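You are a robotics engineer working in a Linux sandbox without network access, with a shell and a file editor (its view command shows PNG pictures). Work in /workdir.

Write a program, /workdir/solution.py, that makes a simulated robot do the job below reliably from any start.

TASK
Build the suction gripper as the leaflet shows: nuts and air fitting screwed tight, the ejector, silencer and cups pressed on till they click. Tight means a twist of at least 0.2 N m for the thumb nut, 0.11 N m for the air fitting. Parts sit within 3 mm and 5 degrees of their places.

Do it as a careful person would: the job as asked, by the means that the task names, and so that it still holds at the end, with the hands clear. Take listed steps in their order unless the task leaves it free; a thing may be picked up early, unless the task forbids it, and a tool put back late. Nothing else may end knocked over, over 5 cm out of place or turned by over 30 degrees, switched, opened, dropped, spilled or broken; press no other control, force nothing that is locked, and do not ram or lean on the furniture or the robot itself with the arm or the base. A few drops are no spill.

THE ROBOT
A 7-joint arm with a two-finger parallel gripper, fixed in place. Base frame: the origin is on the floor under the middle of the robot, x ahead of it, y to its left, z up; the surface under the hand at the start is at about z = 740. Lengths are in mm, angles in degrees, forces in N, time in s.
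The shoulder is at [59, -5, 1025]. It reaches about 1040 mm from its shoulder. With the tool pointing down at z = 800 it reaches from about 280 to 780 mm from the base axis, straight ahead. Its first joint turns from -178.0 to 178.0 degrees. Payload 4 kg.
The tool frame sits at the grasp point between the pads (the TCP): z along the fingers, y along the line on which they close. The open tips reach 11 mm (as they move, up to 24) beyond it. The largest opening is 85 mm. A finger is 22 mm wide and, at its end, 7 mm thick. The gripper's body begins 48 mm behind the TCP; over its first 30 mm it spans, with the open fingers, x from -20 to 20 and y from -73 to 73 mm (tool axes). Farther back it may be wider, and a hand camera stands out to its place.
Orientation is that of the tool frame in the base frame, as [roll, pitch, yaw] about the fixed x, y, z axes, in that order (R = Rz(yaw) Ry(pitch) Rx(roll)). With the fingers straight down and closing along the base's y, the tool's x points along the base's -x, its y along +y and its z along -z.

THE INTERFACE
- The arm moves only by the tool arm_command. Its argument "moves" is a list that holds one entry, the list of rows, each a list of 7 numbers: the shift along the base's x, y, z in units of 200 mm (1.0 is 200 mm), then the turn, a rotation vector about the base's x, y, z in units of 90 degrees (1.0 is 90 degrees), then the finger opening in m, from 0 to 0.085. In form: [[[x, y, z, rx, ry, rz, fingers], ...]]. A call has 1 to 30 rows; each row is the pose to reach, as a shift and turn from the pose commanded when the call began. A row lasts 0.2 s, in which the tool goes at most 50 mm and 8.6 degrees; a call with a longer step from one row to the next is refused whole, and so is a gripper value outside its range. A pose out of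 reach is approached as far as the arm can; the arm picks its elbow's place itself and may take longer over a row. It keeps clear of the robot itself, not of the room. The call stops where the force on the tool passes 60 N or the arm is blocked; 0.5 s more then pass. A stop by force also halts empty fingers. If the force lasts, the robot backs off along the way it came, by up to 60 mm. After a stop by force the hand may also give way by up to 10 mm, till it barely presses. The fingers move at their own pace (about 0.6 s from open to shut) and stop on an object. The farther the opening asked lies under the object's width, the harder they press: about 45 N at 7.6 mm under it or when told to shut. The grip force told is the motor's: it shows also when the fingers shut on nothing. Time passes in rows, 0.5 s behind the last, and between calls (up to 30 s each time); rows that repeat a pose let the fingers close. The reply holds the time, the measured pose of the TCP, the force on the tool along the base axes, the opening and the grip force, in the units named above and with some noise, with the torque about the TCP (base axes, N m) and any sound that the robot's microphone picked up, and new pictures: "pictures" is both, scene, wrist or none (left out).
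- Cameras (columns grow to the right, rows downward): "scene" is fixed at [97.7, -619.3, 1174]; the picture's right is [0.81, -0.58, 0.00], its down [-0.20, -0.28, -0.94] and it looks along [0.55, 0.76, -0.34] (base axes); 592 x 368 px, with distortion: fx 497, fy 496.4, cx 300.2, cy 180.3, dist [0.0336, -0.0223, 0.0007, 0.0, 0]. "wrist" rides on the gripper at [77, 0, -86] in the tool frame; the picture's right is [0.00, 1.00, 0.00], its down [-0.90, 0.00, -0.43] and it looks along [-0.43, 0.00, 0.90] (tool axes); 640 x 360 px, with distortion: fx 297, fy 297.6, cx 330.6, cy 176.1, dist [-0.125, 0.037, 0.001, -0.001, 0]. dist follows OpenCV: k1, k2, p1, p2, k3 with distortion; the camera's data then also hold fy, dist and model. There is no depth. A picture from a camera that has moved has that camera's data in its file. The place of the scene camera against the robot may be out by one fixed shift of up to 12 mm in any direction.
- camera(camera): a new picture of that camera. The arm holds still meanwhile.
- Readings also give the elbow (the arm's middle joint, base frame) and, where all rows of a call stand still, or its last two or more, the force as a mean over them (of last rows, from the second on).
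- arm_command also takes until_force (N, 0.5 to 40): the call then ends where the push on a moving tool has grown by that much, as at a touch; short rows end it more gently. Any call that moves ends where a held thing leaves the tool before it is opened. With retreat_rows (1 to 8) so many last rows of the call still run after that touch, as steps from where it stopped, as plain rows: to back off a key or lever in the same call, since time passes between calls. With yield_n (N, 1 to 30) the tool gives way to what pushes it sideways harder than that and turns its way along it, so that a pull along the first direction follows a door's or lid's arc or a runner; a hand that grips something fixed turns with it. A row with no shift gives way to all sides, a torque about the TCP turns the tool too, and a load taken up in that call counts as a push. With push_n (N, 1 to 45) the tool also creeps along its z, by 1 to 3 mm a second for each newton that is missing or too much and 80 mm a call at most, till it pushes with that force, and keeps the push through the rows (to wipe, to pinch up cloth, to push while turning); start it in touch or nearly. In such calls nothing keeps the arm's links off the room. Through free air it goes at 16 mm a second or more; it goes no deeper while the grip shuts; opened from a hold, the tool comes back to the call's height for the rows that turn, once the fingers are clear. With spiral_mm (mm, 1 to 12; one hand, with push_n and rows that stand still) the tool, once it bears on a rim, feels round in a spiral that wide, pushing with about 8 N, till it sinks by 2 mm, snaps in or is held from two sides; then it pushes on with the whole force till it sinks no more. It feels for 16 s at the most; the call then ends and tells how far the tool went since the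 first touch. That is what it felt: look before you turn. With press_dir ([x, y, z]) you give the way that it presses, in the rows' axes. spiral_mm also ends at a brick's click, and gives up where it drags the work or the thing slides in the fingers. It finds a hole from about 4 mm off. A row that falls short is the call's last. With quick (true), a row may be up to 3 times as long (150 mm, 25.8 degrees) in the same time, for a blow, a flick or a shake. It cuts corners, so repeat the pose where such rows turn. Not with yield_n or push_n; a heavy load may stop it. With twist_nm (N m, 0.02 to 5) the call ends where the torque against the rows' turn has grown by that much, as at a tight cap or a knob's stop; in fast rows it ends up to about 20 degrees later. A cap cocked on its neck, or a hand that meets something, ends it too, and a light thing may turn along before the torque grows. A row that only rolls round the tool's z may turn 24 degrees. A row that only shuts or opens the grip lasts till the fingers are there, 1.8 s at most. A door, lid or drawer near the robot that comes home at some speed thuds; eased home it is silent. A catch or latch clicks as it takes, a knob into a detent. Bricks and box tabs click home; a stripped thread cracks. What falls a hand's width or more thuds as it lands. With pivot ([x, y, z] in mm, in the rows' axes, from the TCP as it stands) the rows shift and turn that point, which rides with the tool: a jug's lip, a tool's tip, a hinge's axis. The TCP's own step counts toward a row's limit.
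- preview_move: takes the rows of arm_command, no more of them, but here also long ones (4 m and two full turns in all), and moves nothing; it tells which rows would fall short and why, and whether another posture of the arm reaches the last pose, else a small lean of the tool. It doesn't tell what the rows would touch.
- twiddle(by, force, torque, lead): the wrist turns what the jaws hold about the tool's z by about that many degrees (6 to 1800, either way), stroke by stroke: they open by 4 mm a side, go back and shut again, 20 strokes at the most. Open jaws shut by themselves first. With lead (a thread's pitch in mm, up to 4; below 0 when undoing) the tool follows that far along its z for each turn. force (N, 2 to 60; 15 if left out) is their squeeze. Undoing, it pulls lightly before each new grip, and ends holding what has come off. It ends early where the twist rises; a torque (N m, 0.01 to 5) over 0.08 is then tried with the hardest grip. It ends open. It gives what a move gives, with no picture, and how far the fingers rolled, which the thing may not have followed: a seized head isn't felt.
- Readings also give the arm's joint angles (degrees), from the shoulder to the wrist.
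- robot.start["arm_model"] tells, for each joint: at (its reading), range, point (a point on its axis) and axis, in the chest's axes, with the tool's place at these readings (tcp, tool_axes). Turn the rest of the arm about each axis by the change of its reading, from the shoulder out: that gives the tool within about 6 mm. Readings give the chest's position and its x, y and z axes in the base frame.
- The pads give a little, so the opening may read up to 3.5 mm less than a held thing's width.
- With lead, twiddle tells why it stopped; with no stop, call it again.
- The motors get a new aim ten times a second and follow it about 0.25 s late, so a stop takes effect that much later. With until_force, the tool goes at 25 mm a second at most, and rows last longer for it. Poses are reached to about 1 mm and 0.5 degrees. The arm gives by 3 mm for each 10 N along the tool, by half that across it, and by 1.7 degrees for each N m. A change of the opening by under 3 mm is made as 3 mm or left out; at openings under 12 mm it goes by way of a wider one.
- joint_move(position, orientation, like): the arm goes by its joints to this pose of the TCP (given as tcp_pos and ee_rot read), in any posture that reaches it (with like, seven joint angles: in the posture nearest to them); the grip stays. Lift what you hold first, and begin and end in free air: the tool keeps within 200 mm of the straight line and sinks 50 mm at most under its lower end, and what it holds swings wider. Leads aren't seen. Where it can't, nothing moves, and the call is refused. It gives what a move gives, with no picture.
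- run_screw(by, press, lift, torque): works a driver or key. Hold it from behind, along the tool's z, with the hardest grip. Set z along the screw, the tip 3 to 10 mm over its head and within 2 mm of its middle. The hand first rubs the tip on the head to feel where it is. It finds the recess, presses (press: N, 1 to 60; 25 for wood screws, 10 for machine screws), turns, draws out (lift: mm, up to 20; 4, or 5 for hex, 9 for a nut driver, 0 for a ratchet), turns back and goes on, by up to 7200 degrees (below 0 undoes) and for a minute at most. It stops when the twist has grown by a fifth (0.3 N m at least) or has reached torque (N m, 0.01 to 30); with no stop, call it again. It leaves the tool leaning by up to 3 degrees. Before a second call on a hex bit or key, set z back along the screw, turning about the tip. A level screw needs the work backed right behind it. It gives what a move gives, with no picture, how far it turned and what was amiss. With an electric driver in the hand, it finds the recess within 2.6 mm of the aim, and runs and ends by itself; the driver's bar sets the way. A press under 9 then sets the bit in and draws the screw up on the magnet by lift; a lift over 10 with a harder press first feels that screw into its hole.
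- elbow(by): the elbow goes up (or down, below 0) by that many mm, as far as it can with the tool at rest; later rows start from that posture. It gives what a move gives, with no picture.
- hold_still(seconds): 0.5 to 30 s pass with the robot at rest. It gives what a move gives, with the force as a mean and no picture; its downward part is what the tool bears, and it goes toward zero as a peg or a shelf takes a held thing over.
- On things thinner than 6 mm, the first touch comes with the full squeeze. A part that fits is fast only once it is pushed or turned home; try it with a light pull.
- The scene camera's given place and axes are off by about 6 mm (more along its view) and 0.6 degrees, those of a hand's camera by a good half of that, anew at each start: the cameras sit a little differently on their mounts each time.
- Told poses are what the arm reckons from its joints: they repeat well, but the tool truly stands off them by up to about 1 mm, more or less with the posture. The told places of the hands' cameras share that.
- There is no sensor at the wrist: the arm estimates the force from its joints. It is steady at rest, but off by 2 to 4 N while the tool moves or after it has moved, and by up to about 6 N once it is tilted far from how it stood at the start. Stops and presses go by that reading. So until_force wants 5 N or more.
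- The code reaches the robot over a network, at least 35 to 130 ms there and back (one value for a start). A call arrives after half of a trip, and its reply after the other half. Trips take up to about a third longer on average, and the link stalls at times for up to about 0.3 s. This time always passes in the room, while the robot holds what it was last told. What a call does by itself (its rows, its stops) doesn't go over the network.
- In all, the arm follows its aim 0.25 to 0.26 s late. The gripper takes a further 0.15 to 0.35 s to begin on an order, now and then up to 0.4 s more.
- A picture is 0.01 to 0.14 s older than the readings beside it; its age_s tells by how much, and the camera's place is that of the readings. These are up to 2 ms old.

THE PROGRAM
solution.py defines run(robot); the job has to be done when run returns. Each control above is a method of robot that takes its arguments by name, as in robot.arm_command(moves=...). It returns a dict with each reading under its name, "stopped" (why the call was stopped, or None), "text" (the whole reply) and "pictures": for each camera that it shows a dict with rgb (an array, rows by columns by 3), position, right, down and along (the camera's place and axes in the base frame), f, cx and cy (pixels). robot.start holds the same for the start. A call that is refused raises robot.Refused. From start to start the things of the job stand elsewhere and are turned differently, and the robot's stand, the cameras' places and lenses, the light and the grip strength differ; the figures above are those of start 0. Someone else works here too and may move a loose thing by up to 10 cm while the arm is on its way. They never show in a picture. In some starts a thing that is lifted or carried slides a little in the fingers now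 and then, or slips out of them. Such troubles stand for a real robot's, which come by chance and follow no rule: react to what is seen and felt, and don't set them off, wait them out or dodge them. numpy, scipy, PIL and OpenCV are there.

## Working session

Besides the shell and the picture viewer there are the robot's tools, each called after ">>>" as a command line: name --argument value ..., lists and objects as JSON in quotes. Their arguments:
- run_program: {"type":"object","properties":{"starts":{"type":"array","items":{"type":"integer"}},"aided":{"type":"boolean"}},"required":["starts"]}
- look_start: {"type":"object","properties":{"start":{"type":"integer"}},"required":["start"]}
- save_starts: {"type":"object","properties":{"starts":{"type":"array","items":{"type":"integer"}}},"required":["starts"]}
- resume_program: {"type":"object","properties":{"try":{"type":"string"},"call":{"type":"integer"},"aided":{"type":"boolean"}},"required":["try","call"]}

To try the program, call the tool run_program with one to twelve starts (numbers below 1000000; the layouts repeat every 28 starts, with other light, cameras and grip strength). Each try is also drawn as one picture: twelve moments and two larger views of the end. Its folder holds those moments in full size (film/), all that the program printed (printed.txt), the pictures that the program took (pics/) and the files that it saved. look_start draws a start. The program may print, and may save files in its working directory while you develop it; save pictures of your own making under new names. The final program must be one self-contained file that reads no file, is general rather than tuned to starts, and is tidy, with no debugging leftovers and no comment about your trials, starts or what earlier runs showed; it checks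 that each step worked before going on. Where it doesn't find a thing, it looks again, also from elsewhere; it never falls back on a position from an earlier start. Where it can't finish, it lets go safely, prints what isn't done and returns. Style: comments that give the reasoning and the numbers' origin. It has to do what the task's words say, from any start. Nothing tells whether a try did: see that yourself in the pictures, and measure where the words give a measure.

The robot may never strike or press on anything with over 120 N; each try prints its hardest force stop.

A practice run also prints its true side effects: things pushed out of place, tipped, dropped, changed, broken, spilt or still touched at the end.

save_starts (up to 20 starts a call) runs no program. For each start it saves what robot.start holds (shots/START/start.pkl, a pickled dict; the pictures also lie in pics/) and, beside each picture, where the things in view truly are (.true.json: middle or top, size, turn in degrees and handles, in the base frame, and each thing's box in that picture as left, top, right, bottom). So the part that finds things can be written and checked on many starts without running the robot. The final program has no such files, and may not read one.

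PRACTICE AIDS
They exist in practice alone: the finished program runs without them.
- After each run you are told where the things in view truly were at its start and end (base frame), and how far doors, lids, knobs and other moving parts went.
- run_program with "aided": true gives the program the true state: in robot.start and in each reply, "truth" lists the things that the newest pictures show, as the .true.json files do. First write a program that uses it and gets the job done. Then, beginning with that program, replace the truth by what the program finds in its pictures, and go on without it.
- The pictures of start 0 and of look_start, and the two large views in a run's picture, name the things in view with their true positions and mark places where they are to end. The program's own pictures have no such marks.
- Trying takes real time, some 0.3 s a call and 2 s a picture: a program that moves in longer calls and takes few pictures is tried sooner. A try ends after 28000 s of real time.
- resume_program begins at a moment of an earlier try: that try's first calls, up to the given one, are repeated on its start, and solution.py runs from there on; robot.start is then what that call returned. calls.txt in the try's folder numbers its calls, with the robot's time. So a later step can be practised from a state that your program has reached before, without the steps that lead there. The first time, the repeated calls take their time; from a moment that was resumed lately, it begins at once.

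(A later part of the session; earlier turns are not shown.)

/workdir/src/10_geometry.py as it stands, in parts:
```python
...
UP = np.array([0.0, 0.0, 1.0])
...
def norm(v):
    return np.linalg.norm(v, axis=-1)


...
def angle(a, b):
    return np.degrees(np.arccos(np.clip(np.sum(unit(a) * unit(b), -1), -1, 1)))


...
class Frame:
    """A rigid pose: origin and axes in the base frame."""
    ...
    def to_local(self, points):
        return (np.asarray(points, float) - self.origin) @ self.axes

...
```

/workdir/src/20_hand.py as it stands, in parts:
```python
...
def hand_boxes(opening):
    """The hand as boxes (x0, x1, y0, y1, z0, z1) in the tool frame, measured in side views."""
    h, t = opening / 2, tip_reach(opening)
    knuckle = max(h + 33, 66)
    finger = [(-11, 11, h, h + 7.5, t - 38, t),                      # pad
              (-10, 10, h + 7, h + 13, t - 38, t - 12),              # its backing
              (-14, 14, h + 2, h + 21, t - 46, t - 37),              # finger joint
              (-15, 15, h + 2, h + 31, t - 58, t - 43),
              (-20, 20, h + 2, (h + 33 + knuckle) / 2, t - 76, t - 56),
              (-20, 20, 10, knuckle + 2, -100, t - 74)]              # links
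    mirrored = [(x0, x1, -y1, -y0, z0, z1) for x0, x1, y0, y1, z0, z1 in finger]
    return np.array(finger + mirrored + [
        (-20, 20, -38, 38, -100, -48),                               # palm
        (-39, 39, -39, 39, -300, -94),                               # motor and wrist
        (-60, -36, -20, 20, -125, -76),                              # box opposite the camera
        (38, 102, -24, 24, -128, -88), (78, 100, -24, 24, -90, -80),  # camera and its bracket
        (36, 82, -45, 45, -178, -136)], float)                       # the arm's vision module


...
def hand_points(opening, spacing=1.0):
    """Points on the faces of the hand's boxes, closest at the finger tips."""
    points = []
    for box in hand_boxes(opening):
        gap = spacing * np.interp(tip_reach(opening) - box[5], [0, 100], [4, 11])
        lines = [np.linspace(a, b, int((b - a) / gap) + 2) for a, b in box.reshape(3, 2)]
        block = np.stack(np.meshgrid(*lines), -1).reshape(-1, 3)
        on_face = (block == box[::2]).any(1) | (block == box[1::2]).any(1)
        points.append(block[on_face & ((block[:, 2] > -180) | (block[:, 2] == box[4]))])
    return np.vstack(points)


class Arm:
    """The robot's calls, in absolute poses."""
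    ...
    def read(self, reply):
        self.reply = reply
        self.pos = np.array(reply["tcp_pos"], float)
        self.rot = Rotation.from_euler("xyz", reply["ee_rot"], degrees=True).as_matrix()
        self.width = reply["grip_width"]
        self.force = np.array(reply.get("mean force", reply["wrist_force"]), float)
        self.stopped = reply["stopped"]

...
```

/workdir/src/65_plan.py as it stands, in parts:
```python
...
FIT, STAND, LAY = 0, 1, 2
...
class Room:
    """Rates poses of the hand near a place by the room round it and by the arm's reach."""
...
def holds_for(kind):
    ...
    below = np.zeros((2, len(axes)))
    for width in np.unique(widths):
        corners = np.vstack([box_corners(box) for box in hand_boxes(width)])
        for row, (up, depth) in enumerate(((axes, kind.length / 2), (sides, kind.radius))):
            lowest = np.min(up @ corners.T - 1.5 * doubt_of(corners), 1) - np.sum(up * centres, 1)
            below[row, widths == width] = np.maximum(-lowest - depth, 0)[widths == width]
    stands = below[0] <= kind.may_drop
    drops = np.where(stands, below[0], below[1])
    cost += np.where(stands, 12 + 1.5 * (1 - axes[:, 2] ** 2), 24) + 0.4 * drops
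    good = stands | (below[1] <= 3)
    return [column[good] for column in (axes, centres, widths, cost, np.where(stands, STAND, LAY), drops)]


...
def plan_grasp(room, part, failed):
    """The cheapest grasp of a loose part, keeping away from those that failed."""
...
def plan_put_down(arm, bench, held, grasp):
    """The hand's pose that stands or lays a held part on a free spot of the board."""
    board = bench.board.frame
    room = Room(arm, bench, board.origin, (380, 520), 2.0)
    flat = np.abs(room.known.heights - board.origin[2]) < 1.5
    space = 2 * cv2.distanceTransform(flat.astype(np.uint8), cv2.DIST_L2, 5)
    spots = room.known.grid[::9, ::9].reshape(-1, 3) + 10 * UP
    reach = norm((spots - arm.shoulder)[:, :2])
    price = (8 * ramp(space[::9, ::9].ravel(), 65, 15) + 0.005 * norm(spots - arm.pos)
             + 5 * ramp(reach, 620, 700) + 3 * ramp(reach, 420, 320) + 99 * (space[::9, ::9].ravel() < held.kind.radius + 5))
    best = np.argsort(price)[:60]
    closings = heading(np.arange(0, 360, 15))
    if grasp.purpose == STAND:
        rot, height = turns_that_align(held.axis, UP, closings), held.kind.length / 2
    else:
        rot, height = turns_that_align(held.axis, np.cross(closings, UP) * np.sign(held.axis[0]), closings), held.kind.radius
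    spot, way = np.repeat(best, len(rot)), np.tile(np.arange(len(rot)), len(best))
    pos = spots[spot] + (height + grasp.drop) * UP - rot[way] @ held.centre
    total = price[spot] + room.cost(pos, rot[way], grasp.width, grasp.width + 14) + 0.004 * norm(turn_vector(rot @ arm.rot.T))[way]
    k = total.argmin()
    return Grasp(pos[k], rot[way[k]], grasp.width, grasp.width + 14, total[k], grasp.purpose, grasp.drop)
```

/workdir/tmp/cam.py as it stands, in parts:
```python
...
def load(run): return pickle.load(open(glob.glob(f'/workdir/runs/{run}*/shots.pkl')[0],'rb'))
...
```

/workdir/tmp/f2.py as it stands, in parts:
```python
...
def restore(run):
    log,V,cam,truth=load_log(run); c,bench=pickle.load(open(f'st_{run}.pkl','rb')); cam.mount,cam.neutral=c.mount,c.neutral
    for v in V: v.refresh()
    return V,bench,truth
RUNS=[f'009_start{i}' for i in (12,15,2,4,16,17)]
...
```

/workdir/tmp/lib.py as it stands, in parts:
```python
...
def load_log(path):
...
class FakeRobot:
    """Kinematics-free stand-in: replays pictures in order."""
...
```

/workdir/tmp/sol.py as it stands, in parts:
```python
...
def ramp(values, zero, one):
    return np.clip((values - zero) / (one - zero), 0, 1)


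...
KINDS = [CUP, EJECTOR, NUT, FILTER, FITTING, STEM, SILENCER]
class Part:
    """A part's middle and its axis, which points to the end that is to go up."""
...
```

```bash
cd /workdir; cat tmp/lib.py tmp/f2.py tmp/g1.py; ls runs | head -50; ls start0/pics; ls tmp
```

```text
import sys,glob,pickle,os,time
if os.path.exists("/workdir/tmp/a.png"): os.remove("/workdir/tmp/a.png")
src=''.join(open(f).read() for f in sorted(glob.glob('/workdir/src/*.py')))
open('/workdir/tmp/sol.py','w').write(src)
from sol import *
np.set_printoptions(suppress=True,precision=2,linewidth=200,legacy='1.25')
def tool_of(o): return Frame(o['tcp_pos'],Rotation.from_euler('xyz',o['ee_rot'],degrees=True).as_matrix())
def load_log(path):
    log=pickle.load(open(glob.glob(f'/workdir/runs/{path}/log.pkl')[0],'rb'))
    st=log[0][1]; cam=Camera(st['pictures']['wrist'],tool_of(st)); V=[]; truth={}
    for tag,o in log:
        if 'wrist' in o.get('pictures',{}):
            v=View(cam,o['pictures']['wrist']['rgb'],tool_of(o),max(1,o['grip_width'])); v.tag=tag; v.truth=o.get('truth') or []; V.append(v)
            for th in v.truth:
                k=[k for k in truth if k[0]==th['name'] and norm(np.array(k[1])-th['centre'])<8]
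                if k: del truth[k[0]]
                truth[(th['name'],tuple(th['centre']))]=th
    return log,V,cam,list(truth.values())
def show(ims,cols,sc=1,out='/workdir/tmp/a.png'):
    ims=[cv2.resize(np.ascontiguousarray(i),None,fx=sc,fy=sc,interpolation=cv2.INTER_AREA if sc<1 else cv2.INTER_CUBIC) for i in ims]
    h=max(i.shape[0] for i in ims); w=max(i.shape[1] for i in ims)
    ims=[cv2.copyMakeBorder(i,0,h-i.shape[0],0,w-i.shape[1],0) for i in ims]
    while len(ims)%cols: ims.append(ims[0]*0)
    cv2.imwrite(out,np.vstack([np.hstack(ims[i:i+cols]) for i in range(0,len(ims),cols)])[:,:,::-1])
KN={'bronze filter':'FILTER','cup stem':'STEM','thumb nut':'NUT','air fitting':'FITTING','ejector cartridge':'EJECTOR','silencer':'SILENCER','suction cup':'CUP'}
def kind_of(t): return globals().get(KN.get(t['name'],''))
def crop(v,part,size=200,half=40,txt='',maps=False,dots=True):
    c=part.centre; p=v.project(c); s=size/2/(297/v.eye.to_local(c)[2]*half)
    A=np.array([[s,0,size/2-p[0]*s],[0,s,size/2-p[1]*s]])
    im=cv2.warpAffine(v.rgb if not maps else np.dstack([(v.maps(part.kind.colour)[...,0]*255).astype('u1')]*3),A,(size,size),flags=cv2.INTER_CUBIC)
    k=part.kind; k.evidence(v,c[None],part.axis[None],1)
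    cam=v.eye; cl=cam.to_local(c); a=part.axis@cam.axes; ac=unit(np.cross(a,cl)); F=np.stack([ac,np.cross(a,ac),a]); i=int(round(angle(a,-cl)/10))
    for q,sh in zip(v.camera.pixels(k.contours[0][i]@F+cl),k.contours[2][i]):
        if dots: cv2.circle(im,tuple(np.round((A@[*q,1])*4).astype(int)),4,[(255,0,255),(255,0,0),(0,255,255)][int(sh)],-1,cv2.LINE_AA,2)
    cv2.putText(im,txt,(2,12),0,0.42,(255,255,0)); return im
def ortho(V,g):
    best=np.full(g.shape[:2],-9.); im=np.zeros(g.shape[:2]+(3,),'u1')
    for v in V:
        px=v.project(g); w=np.where(v.sees(g),-norm(v.eye.origin-g)/1000,-9); m=w>best; im[m]=sample(v.rgb,px)[m]; best=np.maximum(best,w)
    return np.ascontiguousarray(im[::-1,::-1])
class FakeRobot:
    """Kinematics-free stand-in: replays pictures in order."""
    class Refused(Exception): pass
    def __init__(s,log): s.start=log[0][1]; s.pics=[o for t,o in log[1:] if o.get('pictures')]; s.last=s.start
    def arm_command(s,moves,pictures='none',**k):
        rows=np.array(moves[0]); d=np.diff(np.vstack([np.zeros(7),rows]),axis=0); R=Rotation.from_rotvec(np.vstack([np.zeros(3),rows[:,3:6]*90]),degrees=True)
        assert norm(d[:,:3]).max()*200<=50 and np.degrees((R[1:]*R[:-1].inv()).magnitude()).max()<=8.6 and len(rows)<=30
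        if pictures!='none': s.last=s.pics.pop(0)
        else:
            t=tool_of(s.last); s.last=dict(s.last,tcp_pos=t.origin+rows[-1,:3]*200,ee_rot=Rotation.from_matrix(R[-1].as_matrix()@t.axes).as_euler('xyz',degrees=True))
        return s.last
from lib import *
def prep(run,find=True):
    log,V0,cam,truth=load_log(run)
    r=Rover(FakeRobot(log)); bench=r.bench
    r.calibrate(); V=r.survey()
    bench.manifold.fit(r.calibration+V,(3,3,3,1,1,1),(2,1.2),mount_doubt=(3,3,3,.6,.6,.6))
    bench.board.frame.origin[2]=bench.manifold.frame.origin[2]-38; bench.board.fit(V,(5,5,.1,.05,.05,2),(5,3,2))
    bench.plate.search(V,bench.board.frame.origin,(300,440),764); bench.plate.fit(V,(10,10,10,20,20,5),(14,10,7,5,3,2,1.2))
    bench.map_clutter(V+r.calibration[:2])
    pickle.dump((r.camera,bench),open(f'st_{run}.pkl','wb'))
def restore(run):
    log,V,cam,truth=load_log(run); c,bench=pickle.load(open(f'st_{run}.pkl','rb')); cam.mount,cam.neutral=c.mount,c.neutral
    for v in V: v.refresh()
    return V,bench,truth
RUNS=[f'009_start{i}' for i in (12,15,2,4,16,17)]
if __name__=='__main__':
  ims=[]
  for run in RUNS:
    prep(run); V,bench,truth=restore(run); S=[v for v in V if v.tag=='survey']
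    t=time.time(); bench.find_parts(S,bench.board.frame.origin,600); print(run,len(bench.loose),round(time.time()-t,1),[ (k.name[:3],sum(p.kind is k for p in bench.loose),round(min([p.score for p in bench.loose if p.kind is k]+[9]),2)) for k in KINDS])
    pickle.dump([(p.kind.name,p.centre,p.axis) for p in bench.loose],open(f'loose_{run}.pkl','wb'))
    g=level_grid(bench.board.frame.origin[:2],(320,500),1.9,745); im=ortho(S,g)
    for p in bench.loose:
        q=(g[-1,-1]-p.centre)/1.9; cv2.putText(im,p.kind.name[:3],(int(q[1])+6,int(q[0])),0,.4,(255,255,0))
    ims.append(im)
  show(ims,3)
from f2 import *
for k in KINDS:
    t=time.time(); H=holds_for(k); st=H[4]==STAND; print(k.name,len(H[0]),st.sum(),np.unique(H[2]),np.degrees(np.arctan2(H[0][st,0],-H[0][st,2]))[[0,-1]],round(time.time()-t,1))
for run in RUNS:
    V,bench,truth=restore(run); log=load_log(run)[0]; arm=Arm(FakeRobot(log))
    if not os.path.exists(f'lo_{run}.pkl'):
        bench.find_parts([v for v in V if v.tag=='survey'],bench.board.frame.origin,600); pickle.dump([(p.kind.name,p.centre,p.axis) for p in bench.loose],open(f'lo_{run}.pkl','wb'))
    bench.loose=[Part([k for k in KINDS if k.name==n][0],c,a) for n,c,a in pickle.load(open(f'lo_{run}.pkl','rb'))]
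    out=[]; T=0
    for p in list(bench.loose):
        t=time.time(); g=plan_grasp(Room(arm,bench,p.centre,leave_out=p),p,[]); T=max(T,time.time()-t)
        if g is None: out.append(f'NONE {p.kind.name} {p.centre}'); continue
        if g.purpose==FIT and g.cost<4: continue
        s=f"{p.kind.name[:4]} t{angle(p.axis,UP):.0f} P{g.purpose} c{g.cost:.0f} lean{angle(g.rot[:,2],-UP):.0f} d{g.drop:.0f}"
        if g.purpose!=FIT:
            arm.pos,arm.rot=g.pos,g.rot; L=bench.loose; bench.loose=[q for q in L if q is not p]; t=time.time(); d=plan_put_down(arm,bench,p.to_local(Frame(g.pos,g.rot)),g); bench.loose=L
            s+=f" ->c{d.cost:.0f} lean{angle(d.rot[:,2],-UP):.0f}"; T2=time.time()-t
        out.append(s)
    print(run,round(T,1),round(T2,1),' | '.join(out))
002_start1
003_start0
005_start14
006_start14
007_start11
008_start12
008_start15
008_start6
008_start9
009_start12
009_start15
009_start16
009_start17
009_start2
009_start4
000_scene.json
000_scene.png
000_wrist.json
000_wrist.png
b.png
c1.py
c2.py
c3.py
c4.py
c5.py
c6.py
cal_008_start15.pkl
cal_008_start6.pkl
cal_008_start9.pkl
cam.py
f1.py
f2.py
f3.py
f4.py
f5.py
g1.py
grid.py
lib.py
lo_009_start12.pkl
lo_009_start15.pkl
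lo_009_start16.pkl
lo_009_start17.pkl
lo_009_start2.pkl
lo_009_start4.pkl
loose_009_start12.pkl
loose_009_start15.pkl
loose_009_start16.pkl
loose_009_start17.pkl
loose_009_start2.pkl
loose_009_start4.pkl
m_scene_0.png
m_scene_12.png
m_scene_18.png
m_scene_6.png
m_wrist_0.png
m_wrist_12.png
m_wrist_18.png
m_wrist_6.png
mont.py
o1.py
p1.py
s1.py
s2.py
s3.py
sh.py
sol.py
st_009_start12.pkl
st_009_start15.pkl
st_009_start16.pkl
st_009_start17.pkl
st_009_start2.pkl
st_009_start4.pkl
tr.py
v1.py
v2.py
```

View /workdir/start0/pics/000_scene.png

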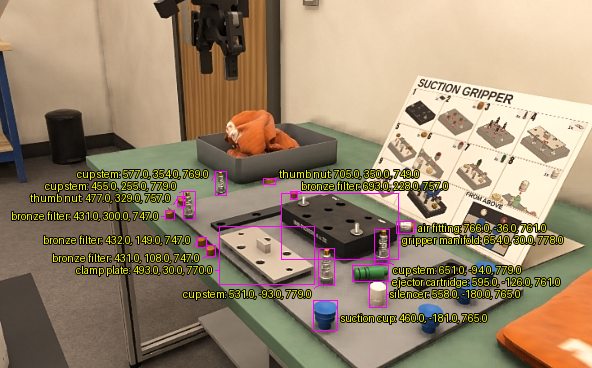

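```bash
cd /workdir; cat exp/base2.py exp/e4.py; head -c 2500 runs/007_start11/printed.txt; ls runs/007_start11 runs/009_start12; cat tmp/tr.py
```

```text
Z=np.array([0,0,1.]); SH=np.array([60,0,1025.])
def unit(v): v=np.asarray(v,float); return v/np.linalg.norm(v,axis=-1,keepdims=True)
def posture(p,R):
    W=p-309.5*R[:,2]; d=np.linalg.norm(W-SH); u=(W-SH)/d; dd=min(d,734)
    a=(420.8**2-314.3**2+dd*dd)/(2*dd); E=SH+a*u+np.sqrt(420.8**2-a*a)*unit(Z-u[2]*u); f=unit(W-E)
    ax=unit(np.cross(f,R[:,2])); return d,np.degrees(np.arccos(f@R[:,2])),np.degrees(np.arctan2(ax@R[:,0],-ax@R[:,1]))
def down(yaw): return RZ(yaw+180)@R0     # yaw: direction of the camera side
def split(R):
    z=R[:,2]; c=np.cross(-Z,z); s=np.linalg.norm(c); t=c/s*np.degrees(np.arctan2(s,-z[2])) if s>1e-9 else np.zeros(3)
    x=RV(-t)@R[:,0]; return t,np.degrees(np.arctan2(x[1],x[0]))
def wrap(a): return (a+180)%360-180
def tipz(w): return 11+np.sqrt(57.49**2-(w/2-5.7)**2)-44.2
class Arm2(Arm):
    def poses(s,P,hold=1,**k):
        i=0; p0,R0_=s.p,s.R
        while i<len(P):
            rows=[]
            while i<len(P) and len(rows)<30-hold:
                rv=Rot.from_matrix(P[i][1]@R0_.T).as_rotvec(degrees=True)
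                if np.linalg.norm(rv)>160: break
                rows.append(list((P[i][0]-p0)/200)+list(rv/90)+[s.g]); i+=1
            if i==len(P): rows+=[rows[-1]]*hold
            p0,R0_=P[i-1]
            o=s.call('arm_command',moves=[rows],**k)
            if o['stopped']: print('STOP',short(o)); break
        return o
    def travel(s,p,R,z=900,g=None):
        if g is not None: s.g=g/1000
        p=np.array(p,float); a=s.p; P=[]
        t0,y0=split(s.R); t1,y1=split(R)
        az=lambda q: np.degrees(np.arctan2(q[1],q[0]-60))
        j=s.o['joint angles'][6]; r0=j+wrap(y0-az(a)-j); r1=wrap(y1-az(p)); dy=r1-r0+az(p)-az(a)
        z=max(z,p[2]); A=np.array([a[0],a[1],max(z,a[2])]); B=np.array([p[0],p[1],z])
        def seg(u,v,f0,f1):
            n=int(np.ceil(max(np.linalg.norm(v-u)/40,(f1-f0)*(abs(dy)+np.linalg.norm(t1-t0))/8)))
            for i in range(1,n+1):
                f=f0+(f1-f0)*i/n; P.append((u+(v-u)*i/n,RV(t0+(t1-t0)*f)@down(y0+dy*f)))
        seg(a,A,0,0); seg(A,B,0,1); seg(B,p,1,1)
        s.poses(P); s.settle(p,R)
    def settle(s,p,R):
        for k in range(2):
            if np.linalg.norm(s.p-p)<0.45: break
            s.go(p,R)
    def truth(s,name=None,cam='wrist'):
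        d=s.shot(name or '',cam); return [t for t in d['truth'] if name is None or name in t['name']]
def tt(T): return '; '.join(f"{t['name'].split()[-1]} {t['centre']} y{t['yaw']} t{t['tilt']}" for t in T)

import time,pickle
NOM={0:(654,30),1:(654,30),18:(654,30),2:(604,-20),3:(604,-20),4:(654,180),5:(654,80),6:(604,80),10:(604,80),13:(604,80),7:(654,-20),11:(654,-20),8:(604,180),14:(604,180),9:(604,130),12:(554,130),19:(554,130),15:(704,130),16:(704,30),17:(554,180)}
def find_board(views):
    grid=level_grid((580,80),(420,620),4,750); G=np.zeros(grid.shape[:2],np.float32); N=G.copy()
    for v in views:
        px=v.project(grid); ok=v.sees(px)
        G+=ok*np.clip((sample(greenness(cv2.blur(v.rgb,(3,3))),px)-0.15)/0.08,-1,1); N+=ok
    G=(G/np.maximum(N,1)).astype('f4'); best=None
    k=level_grid((0,0),(260,380),4,0)
    for yaw in range(-20,21,2):
        l=np.abs(k@yawed(yaw)); d=np.maximum(l[...,0]-165,l[...,1]-310)
        T=(((d>0)&(d<24))*1.-((d<=0)&(d>-24))).astype('f4'); s=cv2.filter2D(G,-1,T,borderType=cv2.BORDER_CONSTANT)/np.abs(T).sum()
        i=np.unravel_index(s.argmax(),s.shape)
        if best is None or s[i]>best[0]: best=(s[i],grid[i],yaw)
    print(best); return Frame(best[1],yawed(best[2]))
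def run(robot):
    t0=time.time()
    arm=Arm(robot); w=robot.start['pictures']['wrist']; tool=Frame(arm.pos,arm.rot); told=View(w).told
    mount=Frame(tool.to_local(told.origin),tool.axes.T@told.axes)
    views=[View(robot.start['pictures']['scene']),View(w,tool,mount)]; log=[('start',robot.start)]
    def look(p,R,tag,h=0,rest=1):
        t=time.time(); ok=arm.follow(arm.route((arm.pos,arm.rot),(p,R),h),picture=True,rest=rest)
        print(tag,ok,arm.reply['time_s'],round(time.time()-t,1),(arm.pos-p).round(1),arm.reply['joint angles'],np.round(arm.posture(p,R),2))
        log.append((tag,arm.reply)); v=View(arm.reply['pictures']['wrist'],Frame(arm.pos,arm.rot),mount); views.append(v)
    R=hand_down(0,25); look(np.array([480,80,1160.])-R@mount.origin,R,'over',1000)
    B=find_board(views)
    for i,a in enumerate((-140,0,130)):
        for b in (-270,-90,90,270)[::1 if i%2==0 else -1]:
            cam=B.to_base([a,b,260])
            for lean in range(25 if i<2 else 35,60,3):
                R=hand_down(0,lean); p=cam-R@mount.origin
                if arm.reaches(p,R) or arm.posture(p,R)[0]<0.9: break
                R=hand_down(bearing(cam-arm.shoulder),lean); p=cam-R@mount.origin
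                if arm.reaches(p,R): break
            look(p,R,'survey')
    M=[t for t in robot.start['truth'] if 'manif' in t['name']][0]['centre']
    for yaw in (90,0,-90):
        look(np.array([M[0],M[1],875.]),hand_down(yaw),'cal',890,rest=3)
    arm.opening=0; arm.line([M[0]-22,M[1],822],rest=4); arm.line([M[0]-22,M[1],800],until_force=6,rest=0); log.append(('touch',arm.reply)); print(arm.pos)
    arm.line(arm.pos+[0,0,60])
    pickle.dump(log,open('log.pkl','wb')); print('total',time.time()-t0)
grip t12.7 p[607.6, 302.4, 774.2] r[179.5, -0.5, -20.2] F[-6.9, -9.3, 14.3] T[-0.03, 0.23, -0.05] w15.4 g37.6 stop=None mean force: [-6.39, -6.44, 16.28]
arm_command t18.6 p[660.4, 12.0, 815.9] r[-179.9, 0.1, -0.3] F[1.6, -2.1, 0.1] T[0.32, 0.14, -0.04] w15.4 g37.4 stop=stopped in row 2: the force on the tool changed by as much as was asked; the commanded pose now lies on the row's line, as far along as the tool got stopped in row 2: the force on the tool changed by as much as was asked; the commanded pose now lies on the row's line, as far along as the tool got
arm_command t36.0 p[657.1, 10.2, 812.5] r[-179.9, -0.3, 1.0] F[1.0, -1.4, 7.0] T[0.0, 0.05, 0.01] w15.4 g38.0 stop=None mean force: [0.15, -1.53, 7.48] | the tool went since the first touch: [-3.2, -1.7, 0.0]
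arm_command t37.0 p[657.1, 10.2, 812.5] r[-179.9, -0.3, 1.0] F[0.9, -1.4, 6.9] T[-0.01, 0.04, 0.01] w15.4 g37.8 stop=None mean force: [0.99, -1.34, 6.93]
filter [701.0, 203.0, 757.0] y117.0 t0; filter [713.0, 299.0, 747.0] y-18.0 t0; filter [656.0, 10.0, 771.0] y-122.0 t0; filter [696.0, 256.0, 757.0] y165.0 t0
grip t49.7 p[696.9, 255.8, 780.5] r[-180.0, 0.0, -20.3] F[0.8, -2.6, -0.2] T[0.38, 0.1, -0.07] w15.7 g38.0 stop=None mean force: [0.81, -2.27, -0.14]
arm_command t55.3 p[660.4, -51.9, 818.0] r[180.0, -0.2, 0.0] F[-0.2, -1.3, 0.3] T[0.41, 0.01, 0.09] w15.7 g37.2 stop=stopped in row 2: the force on the tool changed by as much as was asked; the commanded pose now lies on the row's line, as far along as the tool got stopped in row 2: the force on the tool changed by as much as was asked; the commanded pose now lies on the row's line, as far along as the tool got
arm_command t59.6 p[657.2, -53.7, 812.4] r[179.9, 0.2, 0.0] F[0.6, -1.6, 0.9] T[0.28, 0.14, 0.12] w15.7 g37.8 stop=stopped in row 2: it sank and bears again, or is held from two sides; the commanded pose is now the measured one mean force: [-1.29, -1.33, 6.83] | the tool went since the first touch: [-3.7, -1.5, -5.6] | stopped in row 2: it sank and bears again, or is held from two sides; the commanded pose is now the measured one
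arm_command t60.6 p[657.2, -53.7, 812.4] r[179.9, 0.2, 0.0] F[0.4, -1.4, 1.0] T[0.27, 0.14, 0.12] w15.7 g37.9 stop=None mean force: [0.4, -1.49, 1.05]
filter [701.0, 203.0, 757.0] y117.0 t0; filter [713.0, 299.0, 747.0] y-18.0 t0; filter [656.0, 10.0, 771.0] y-122.0 t0; filter [657.0, -54.0, 771.0] y-168.0 t0
grip t71.7 p[701.9, 202.7, 779.6] r[180.0, 0.0, -19.8] F[1.9, -1.8, 0.9] T[0.49, 0.24, -0.01] w15.7runs/007_start11:
calls.txt
film
film.png
pics
printed.txt
shots.pkl
solution.py

runs/009_start12:
calls.txt
film
film.png
log.pkl
log.txt
pics
printed.txt
solution.py
import json,pickle,sys
for s in sys.argv[1:]:
    th={}
    for c in ['scene','wrist']:
        for t in json.load(open(f'/workdir/shots/{s}/pics/000_{c}.true.json'))['things']:
            th[(t['name'],tuple(t['centre']))]=t
    d=pickle.load(open(f'/workdir/shots/{s}/start.pkl','rb'))
    w=d['pictures']['wrist']
    print('==',s,d['tcp_pos'],d['ee_rot'],d['pictures']['scene']['position'],w['f'],w['cx'],w['cy'],w['dist'],w['position']-d['tcp_pos'],w['along'])
    print('; '.join(f"{k[0].split()[-1]} {[int(v) for v in k[1]]} y{int(t['yaw'])} t{t['tilt']}" for k,t in sorted(th.items())))
```

```bash
cd /workdir; ls runs/009_start12/pics | head -5; ls runs/009_start12/pics | wc -l; cat runs/009_start12/pics/$(ls runs/009_start12/pics | grep json | sed -n 6p) | head -c 600; echo; head -c 700 runs/009_start12/calls.txt; echo; du -sh runs/*| tail -4; df -h /workdir | tail -1; python3 - <<'E'
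import pickle,cv2,glob,numpy as np
log=pickle.load(open('runs/009_start12/log.pkl','rb'))
o=log[3][1]; print(o.keys()); print(o['text'][:900])
fs=sorted(glob.glob('runs/009_start12/pics/*wrist.png')); print(len(fs),len(log))
for f in fs[:6]: print(f,np.abs(cv2.imread(f)[:,:,::-1].astype(int)-o['pictures']['wrist']['rgb']).mean())
for s in range(20):
    d=pickle.load(open(f'shots/{s}/start.pkl','rb')); print(s,d['tcp_pos'],d['ee_rot'][2],end=' | ')
E
```

```text
000_scene.json
000_scene.png
000_wrist.json
000_wrist.png
002_wrist.json
134
{"position": [625.6, 153.4, 973.9], "right": [0.2608, -0.9654, -0.0007], "down": [-0.8704, -0.2354, 0.4324], "along": [-0.4175, -0.1122, -0.9017], "f": 297.0, "cx": 330.6, "cy": 176.1, "fy": 297.6, "dist": [-0.125, 0.037, 0.001, -0.001, 0], "model": "radial", "age_s": 0.049}
1 4.8 s arm_command
2 6.2 s arm_command
3 8.4 s arm_command
4 12.9 s arm_command
5 17.3 s arm_command
6 21.7 s arm_command
7 26.7 s arm_command
8 28.6 s arm_command
9 30.6 s arm_command
10 32.6 s arm_command
11 34.1 s arm_command
12 36.1 s arm_command
13 38.1 s arm_command
14 40.1 s arm_command
15 41.9 s arm_command
16 43.8 s arm_command
17 45.8 s arm_command
18 47.8 s arm_command
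19 69.2 s arm_command
20 71.0 s arm_command
21 72.8 s arm_command
22 74.8 s arm_command
23 76.5 s arm_command
24 78.3 s arm_command
25 80.1 s arm_command
26 81.9 s arm_command
27 83.7 s arm_command
28 85.8 s arm_command
29 87.6 s arm_command
30 89.4 s arm_command
31 91.8 s arm_command
32 93.5 s arm_command
33 95.3 
71M	runs/009_start16
69M	runs/009_start17
70M	runs/009_start2
69M	runs/009_start4
/dev/vda        252G  2.1G   80G   3% /
dict_keys(['stopped', 'text', 'time_s', 'tcp_pos', 'ee_rot', 'wrist_force', 'mean force', 'torque', 'grip_width', 'grasp_force', 'joint angles', 'elbow', "joints allow a turn about the tool's z of", 'chest position', 'chest axes', 'truth', 'pictures'])
time_s: 12.9
tcp_pos: [552.5, 133.3, 887.9]
ee_rot: [179.7, -0.1, -84.9]
wrist_force: [-0.6, -0.8, 0.9]
mean force: [-0.81, -0.7, 0.64]
torque: [0.02, -0.02, 0.02]
grip_width: 85.2
grasp_force: 0.1
joint angles: [43.4, 42.8, 49.5, 87.8, -34.3, 65.9, -71.9]
elbow: [274.9, 193.0, 1330.0]
joints allow a turn about the tool's z of: [120.0, -320.0]
chest position: [-0.1, 0.1, 1024.7]
chest axes: [[1.0, 0.0, 0.0], [0.0, 1.0, 0.0], [0.0, 0.0, 1.0]]
66 66
runs/009_start12/pics/000_wrist.png 52.18246817129629
runs/009_start12/pics/002_wrist.png 49.67294994212963
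runs/009_start12/pics/004_wrist.png 50.963553240740744
runs/009_start12/pics/005_wrist.png 0.0
runs/009_start12/pics/007_wrist.png 42.2828125
runs/009_start12/pics/008_wrist.png 47.87302517361111
0 [481.2, 148.4, 1054.5] -179.9 | 1 [395.1, 235.0, 1112.2] -180.0 | 2 [458.3, -34.9, 1041.0] 179.9 | 3 [301.9, -347.0, 1104.9] 180.0 | 4 [484.5, 51.6, 1008.1] -180.0 | 5 [367.8, 274.9, 1103.3] -179.9 | 6 [424.7, 176.8, 1046.7] -179.9 | 7 [531.8, -112.6, 1022.0] -180.0 | 8 [201.8, 420.7, 1082.3] -180.0 | 9 [443.3, -140.1, 1098.4] 180.0 | 10 [427.6, -168.5, 1102.1] -180.0 | 11 [320.7, -329.5, 1106.3] -180.0 | 12 [364.5, 279.7, 1104.5] 180.0 | 13 [360.9, -285.3, 1006.3] 179.9 | 14 [445.2, -114.3, 1063.4] -179.9 | 15 [403.3, 220.3, 1097.1] -179.9 | 16 [324.2, 325.9, 1041.5] -179.9 | 17 [450.0, 96.7, 1061.3] -180.0 | 18 [436.5, -145.7, 1063.0] -179.7 | 19 [461.7, -171.4, 1034.3] -180.0 | 
```

```bash
cd /workdir; python3 - <<'E'
import re
def sub(path,a,b,cnt=1):
    s=open(path).read(); assert a in s,(path,a); open(path,'w').write(s.replace(a,b,cnt))
p='src/65_plan.py'
sub(p,"np.cross(closings, UP) * np.sign(held.axis[0])","np.cross(UP, closings) * np.sign(held.axis[0])")
sub(p,"np.where(stands, 12 + 1.5 * (1 - axes[:, 2] ** 2), 24) + 0.4 * drops","np.where(stands, 12 + 4 * ramp(axes[:, 2], -0.7, 0), 24) + 0.4 * drops")
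p='src/20_hand.py'
sub(p,"        (-39, 39, -39, 39, -300, -94),                               # motor and wrist\n",
      "        (-39, 39, -39, 39, -250, -94),                               # motor\n        (-50, 50, -50, 50, -360, -250),                              # wrist\n")
sub(p,"[0, 100], [4, 11])","[0, 100, 250], [4, 11, 25])")
sub(p,"        points.append(block[on_face & ((block[:, 2] > -180) | (block[:, 2] == box[4]))])","        points.append(block[on_face & ((block[:, 2] > -180) | (box[5] < -180))])")
E
cat > tmp/g1.py <<'E'
from f2 import *
for run in RUNS:
    V,bench,truth=restore(run); log=load_log(run)[0]; arm=Arm(FakeRobot(log))
    bench.loose=[Part([k for k in KINDS if k.name==n][0],c,a) for n,c,a in pickle.load(open(f'lo_{run}.pkl','rb'))]
    out=[]; T=0
    for p in list(bench.loose):
        t=time.time(); g=plan_grasp(Room(arm,bench,p.centre,leave_out=p),p,[]); T=max(T,time.time()-t)
        if g is None: out.append(f'NONE {p.kind.name} {p.centre}'); continue
        if g.purpose==FIT and g.cost<6: continue
        s=f"{p.kind.name[:4]} r{norm(p.centre[:2]):.0f} t{angle(p.axis,UP):.0f} P{g.purpose} c{g.cost:.0f} l{angle(g.rot[:,2],-UP):.0f} w{g.width:.0f}"
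        if g.purpose!=FIT:
            arm.pos,arm.rot=g.pos,g.rot; L=bench.loose; bench.loose=[q for q in L if q is not p]; t=time.time(); d=plan_put_down(arm,bench,p.to_local(Frame(g.pos,g.rot)),g); bench.loose=L
            s+=f" >c{d.cost:.0f} l{angle(d.rot[:,2],-UP):.0f}"; T2=time.time()-t
        out.append(s)
    print(run[9:],round(T,1),round(T2,1),' | '.join(out))
E
cd tmp; python3 g1.py
```

```text
12 0.8 0.4 ejec r675 t89 P2 c24 l1 w22 >c2 l0 | filt r448 t20 P1 c15 l40 w16 >c2 l20 | filt r615 t0 P1 c15 l10 w16 >c2 l10 | filt r721 t0 P0 c10 l0 w16 | air  r482 t85 P2 c33 l16 w21 >c1 l0 | sile r309 t100 P2 c25 l20 w23 >c1 l10
15 0.7 0.2 cup r893 t172 P2 c28 l48 w29 >c3 l50 | ejec r472 t101 P1 c19 l34 w22 >c4 l70 | thum r811 t0 P1 c14 l30 w27 >c3 l30 | filt r822 t0 P1 c14 l30 w16 >c3 l30 | filt r580 t84 P1 c17 l24 w16 >c6 l60 | air  r611 t90 P1 c14 l30 w21 >c3 l60 | stem r898 t0 P1 c13 l30 w12 >c3 l30 | sile r644 t85 P1 c13 l25 w23 >c2 l60
2 0.9 0.3 ejec r829 t86 P1 c17 l22 w22 >c3 l70 | filt r746 t55 P1 c15 l5 w16 >c4 l60 | filt r588 t0 P1 c16 l10 w16 >c1 l10 | air  r583 t89 P1 c14 l39 w21 >c2 l50 | stem r559 t100 P1 c14 l40 w12 >c4 l60 | sile r486 t90 P1 c14 l30 w23 >c2 l60 | sile r859 t91 P1 c44 l43 w23 >c4 l50
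4 0.9 0.3 cup r806 t0 P1 c13 l20 w32 >c3 l20 | ejec r621 t87 P1 c22 l22 w22 >c3 l70 | filt r585 t0 P1 c16 l20 w16 >c2 l20 | air  r429 t90 P1 c22 l20 w21 >c5 l70 | stem r889 t0 P1 c12 l30 w12 >c3 l30 | stem r808 t0 P1 c12 l20 w12 >c3 l20 | sile r718 t91 P2 c26 l17 w23 >c3 l10 | sile r525 t112 P1 c17 l54 w23 >c5 l60
16 0.9 0.4 ejec r840 t88 P1 c23 l18 w22 >c6 l70 | thum r584 t53 P1 c15 l13 w27 >c1 l40 | air  r657 t88 P1 c19 l31 w21 >c5 l60 | stem r824 t0 P1 c12 l20 w12 >c1 l20 | stem r821 t0 P1 c12 l20 w12 >c1 l20 | sile r835 t91 P2 c24 l29 w23 >c3 l30
17 0.9 0.3 ejec r730 t91 P2 c40 l17 w22 >c2 l10 | thum r484 t0 P0 c7 l0 w27 | filt r807 t84 P2 c30 l46 w16 >c2 l40 | filt r700 t0 P0 c7 l0 w16 | air  r355 t91 P1 c13 l51 w21 >c3 l40 | stem r489 t172 P2 c25 l32 w12 >c2 l50 | sile r712 t91 P1 c31 l34 w23 >c5 l60
```

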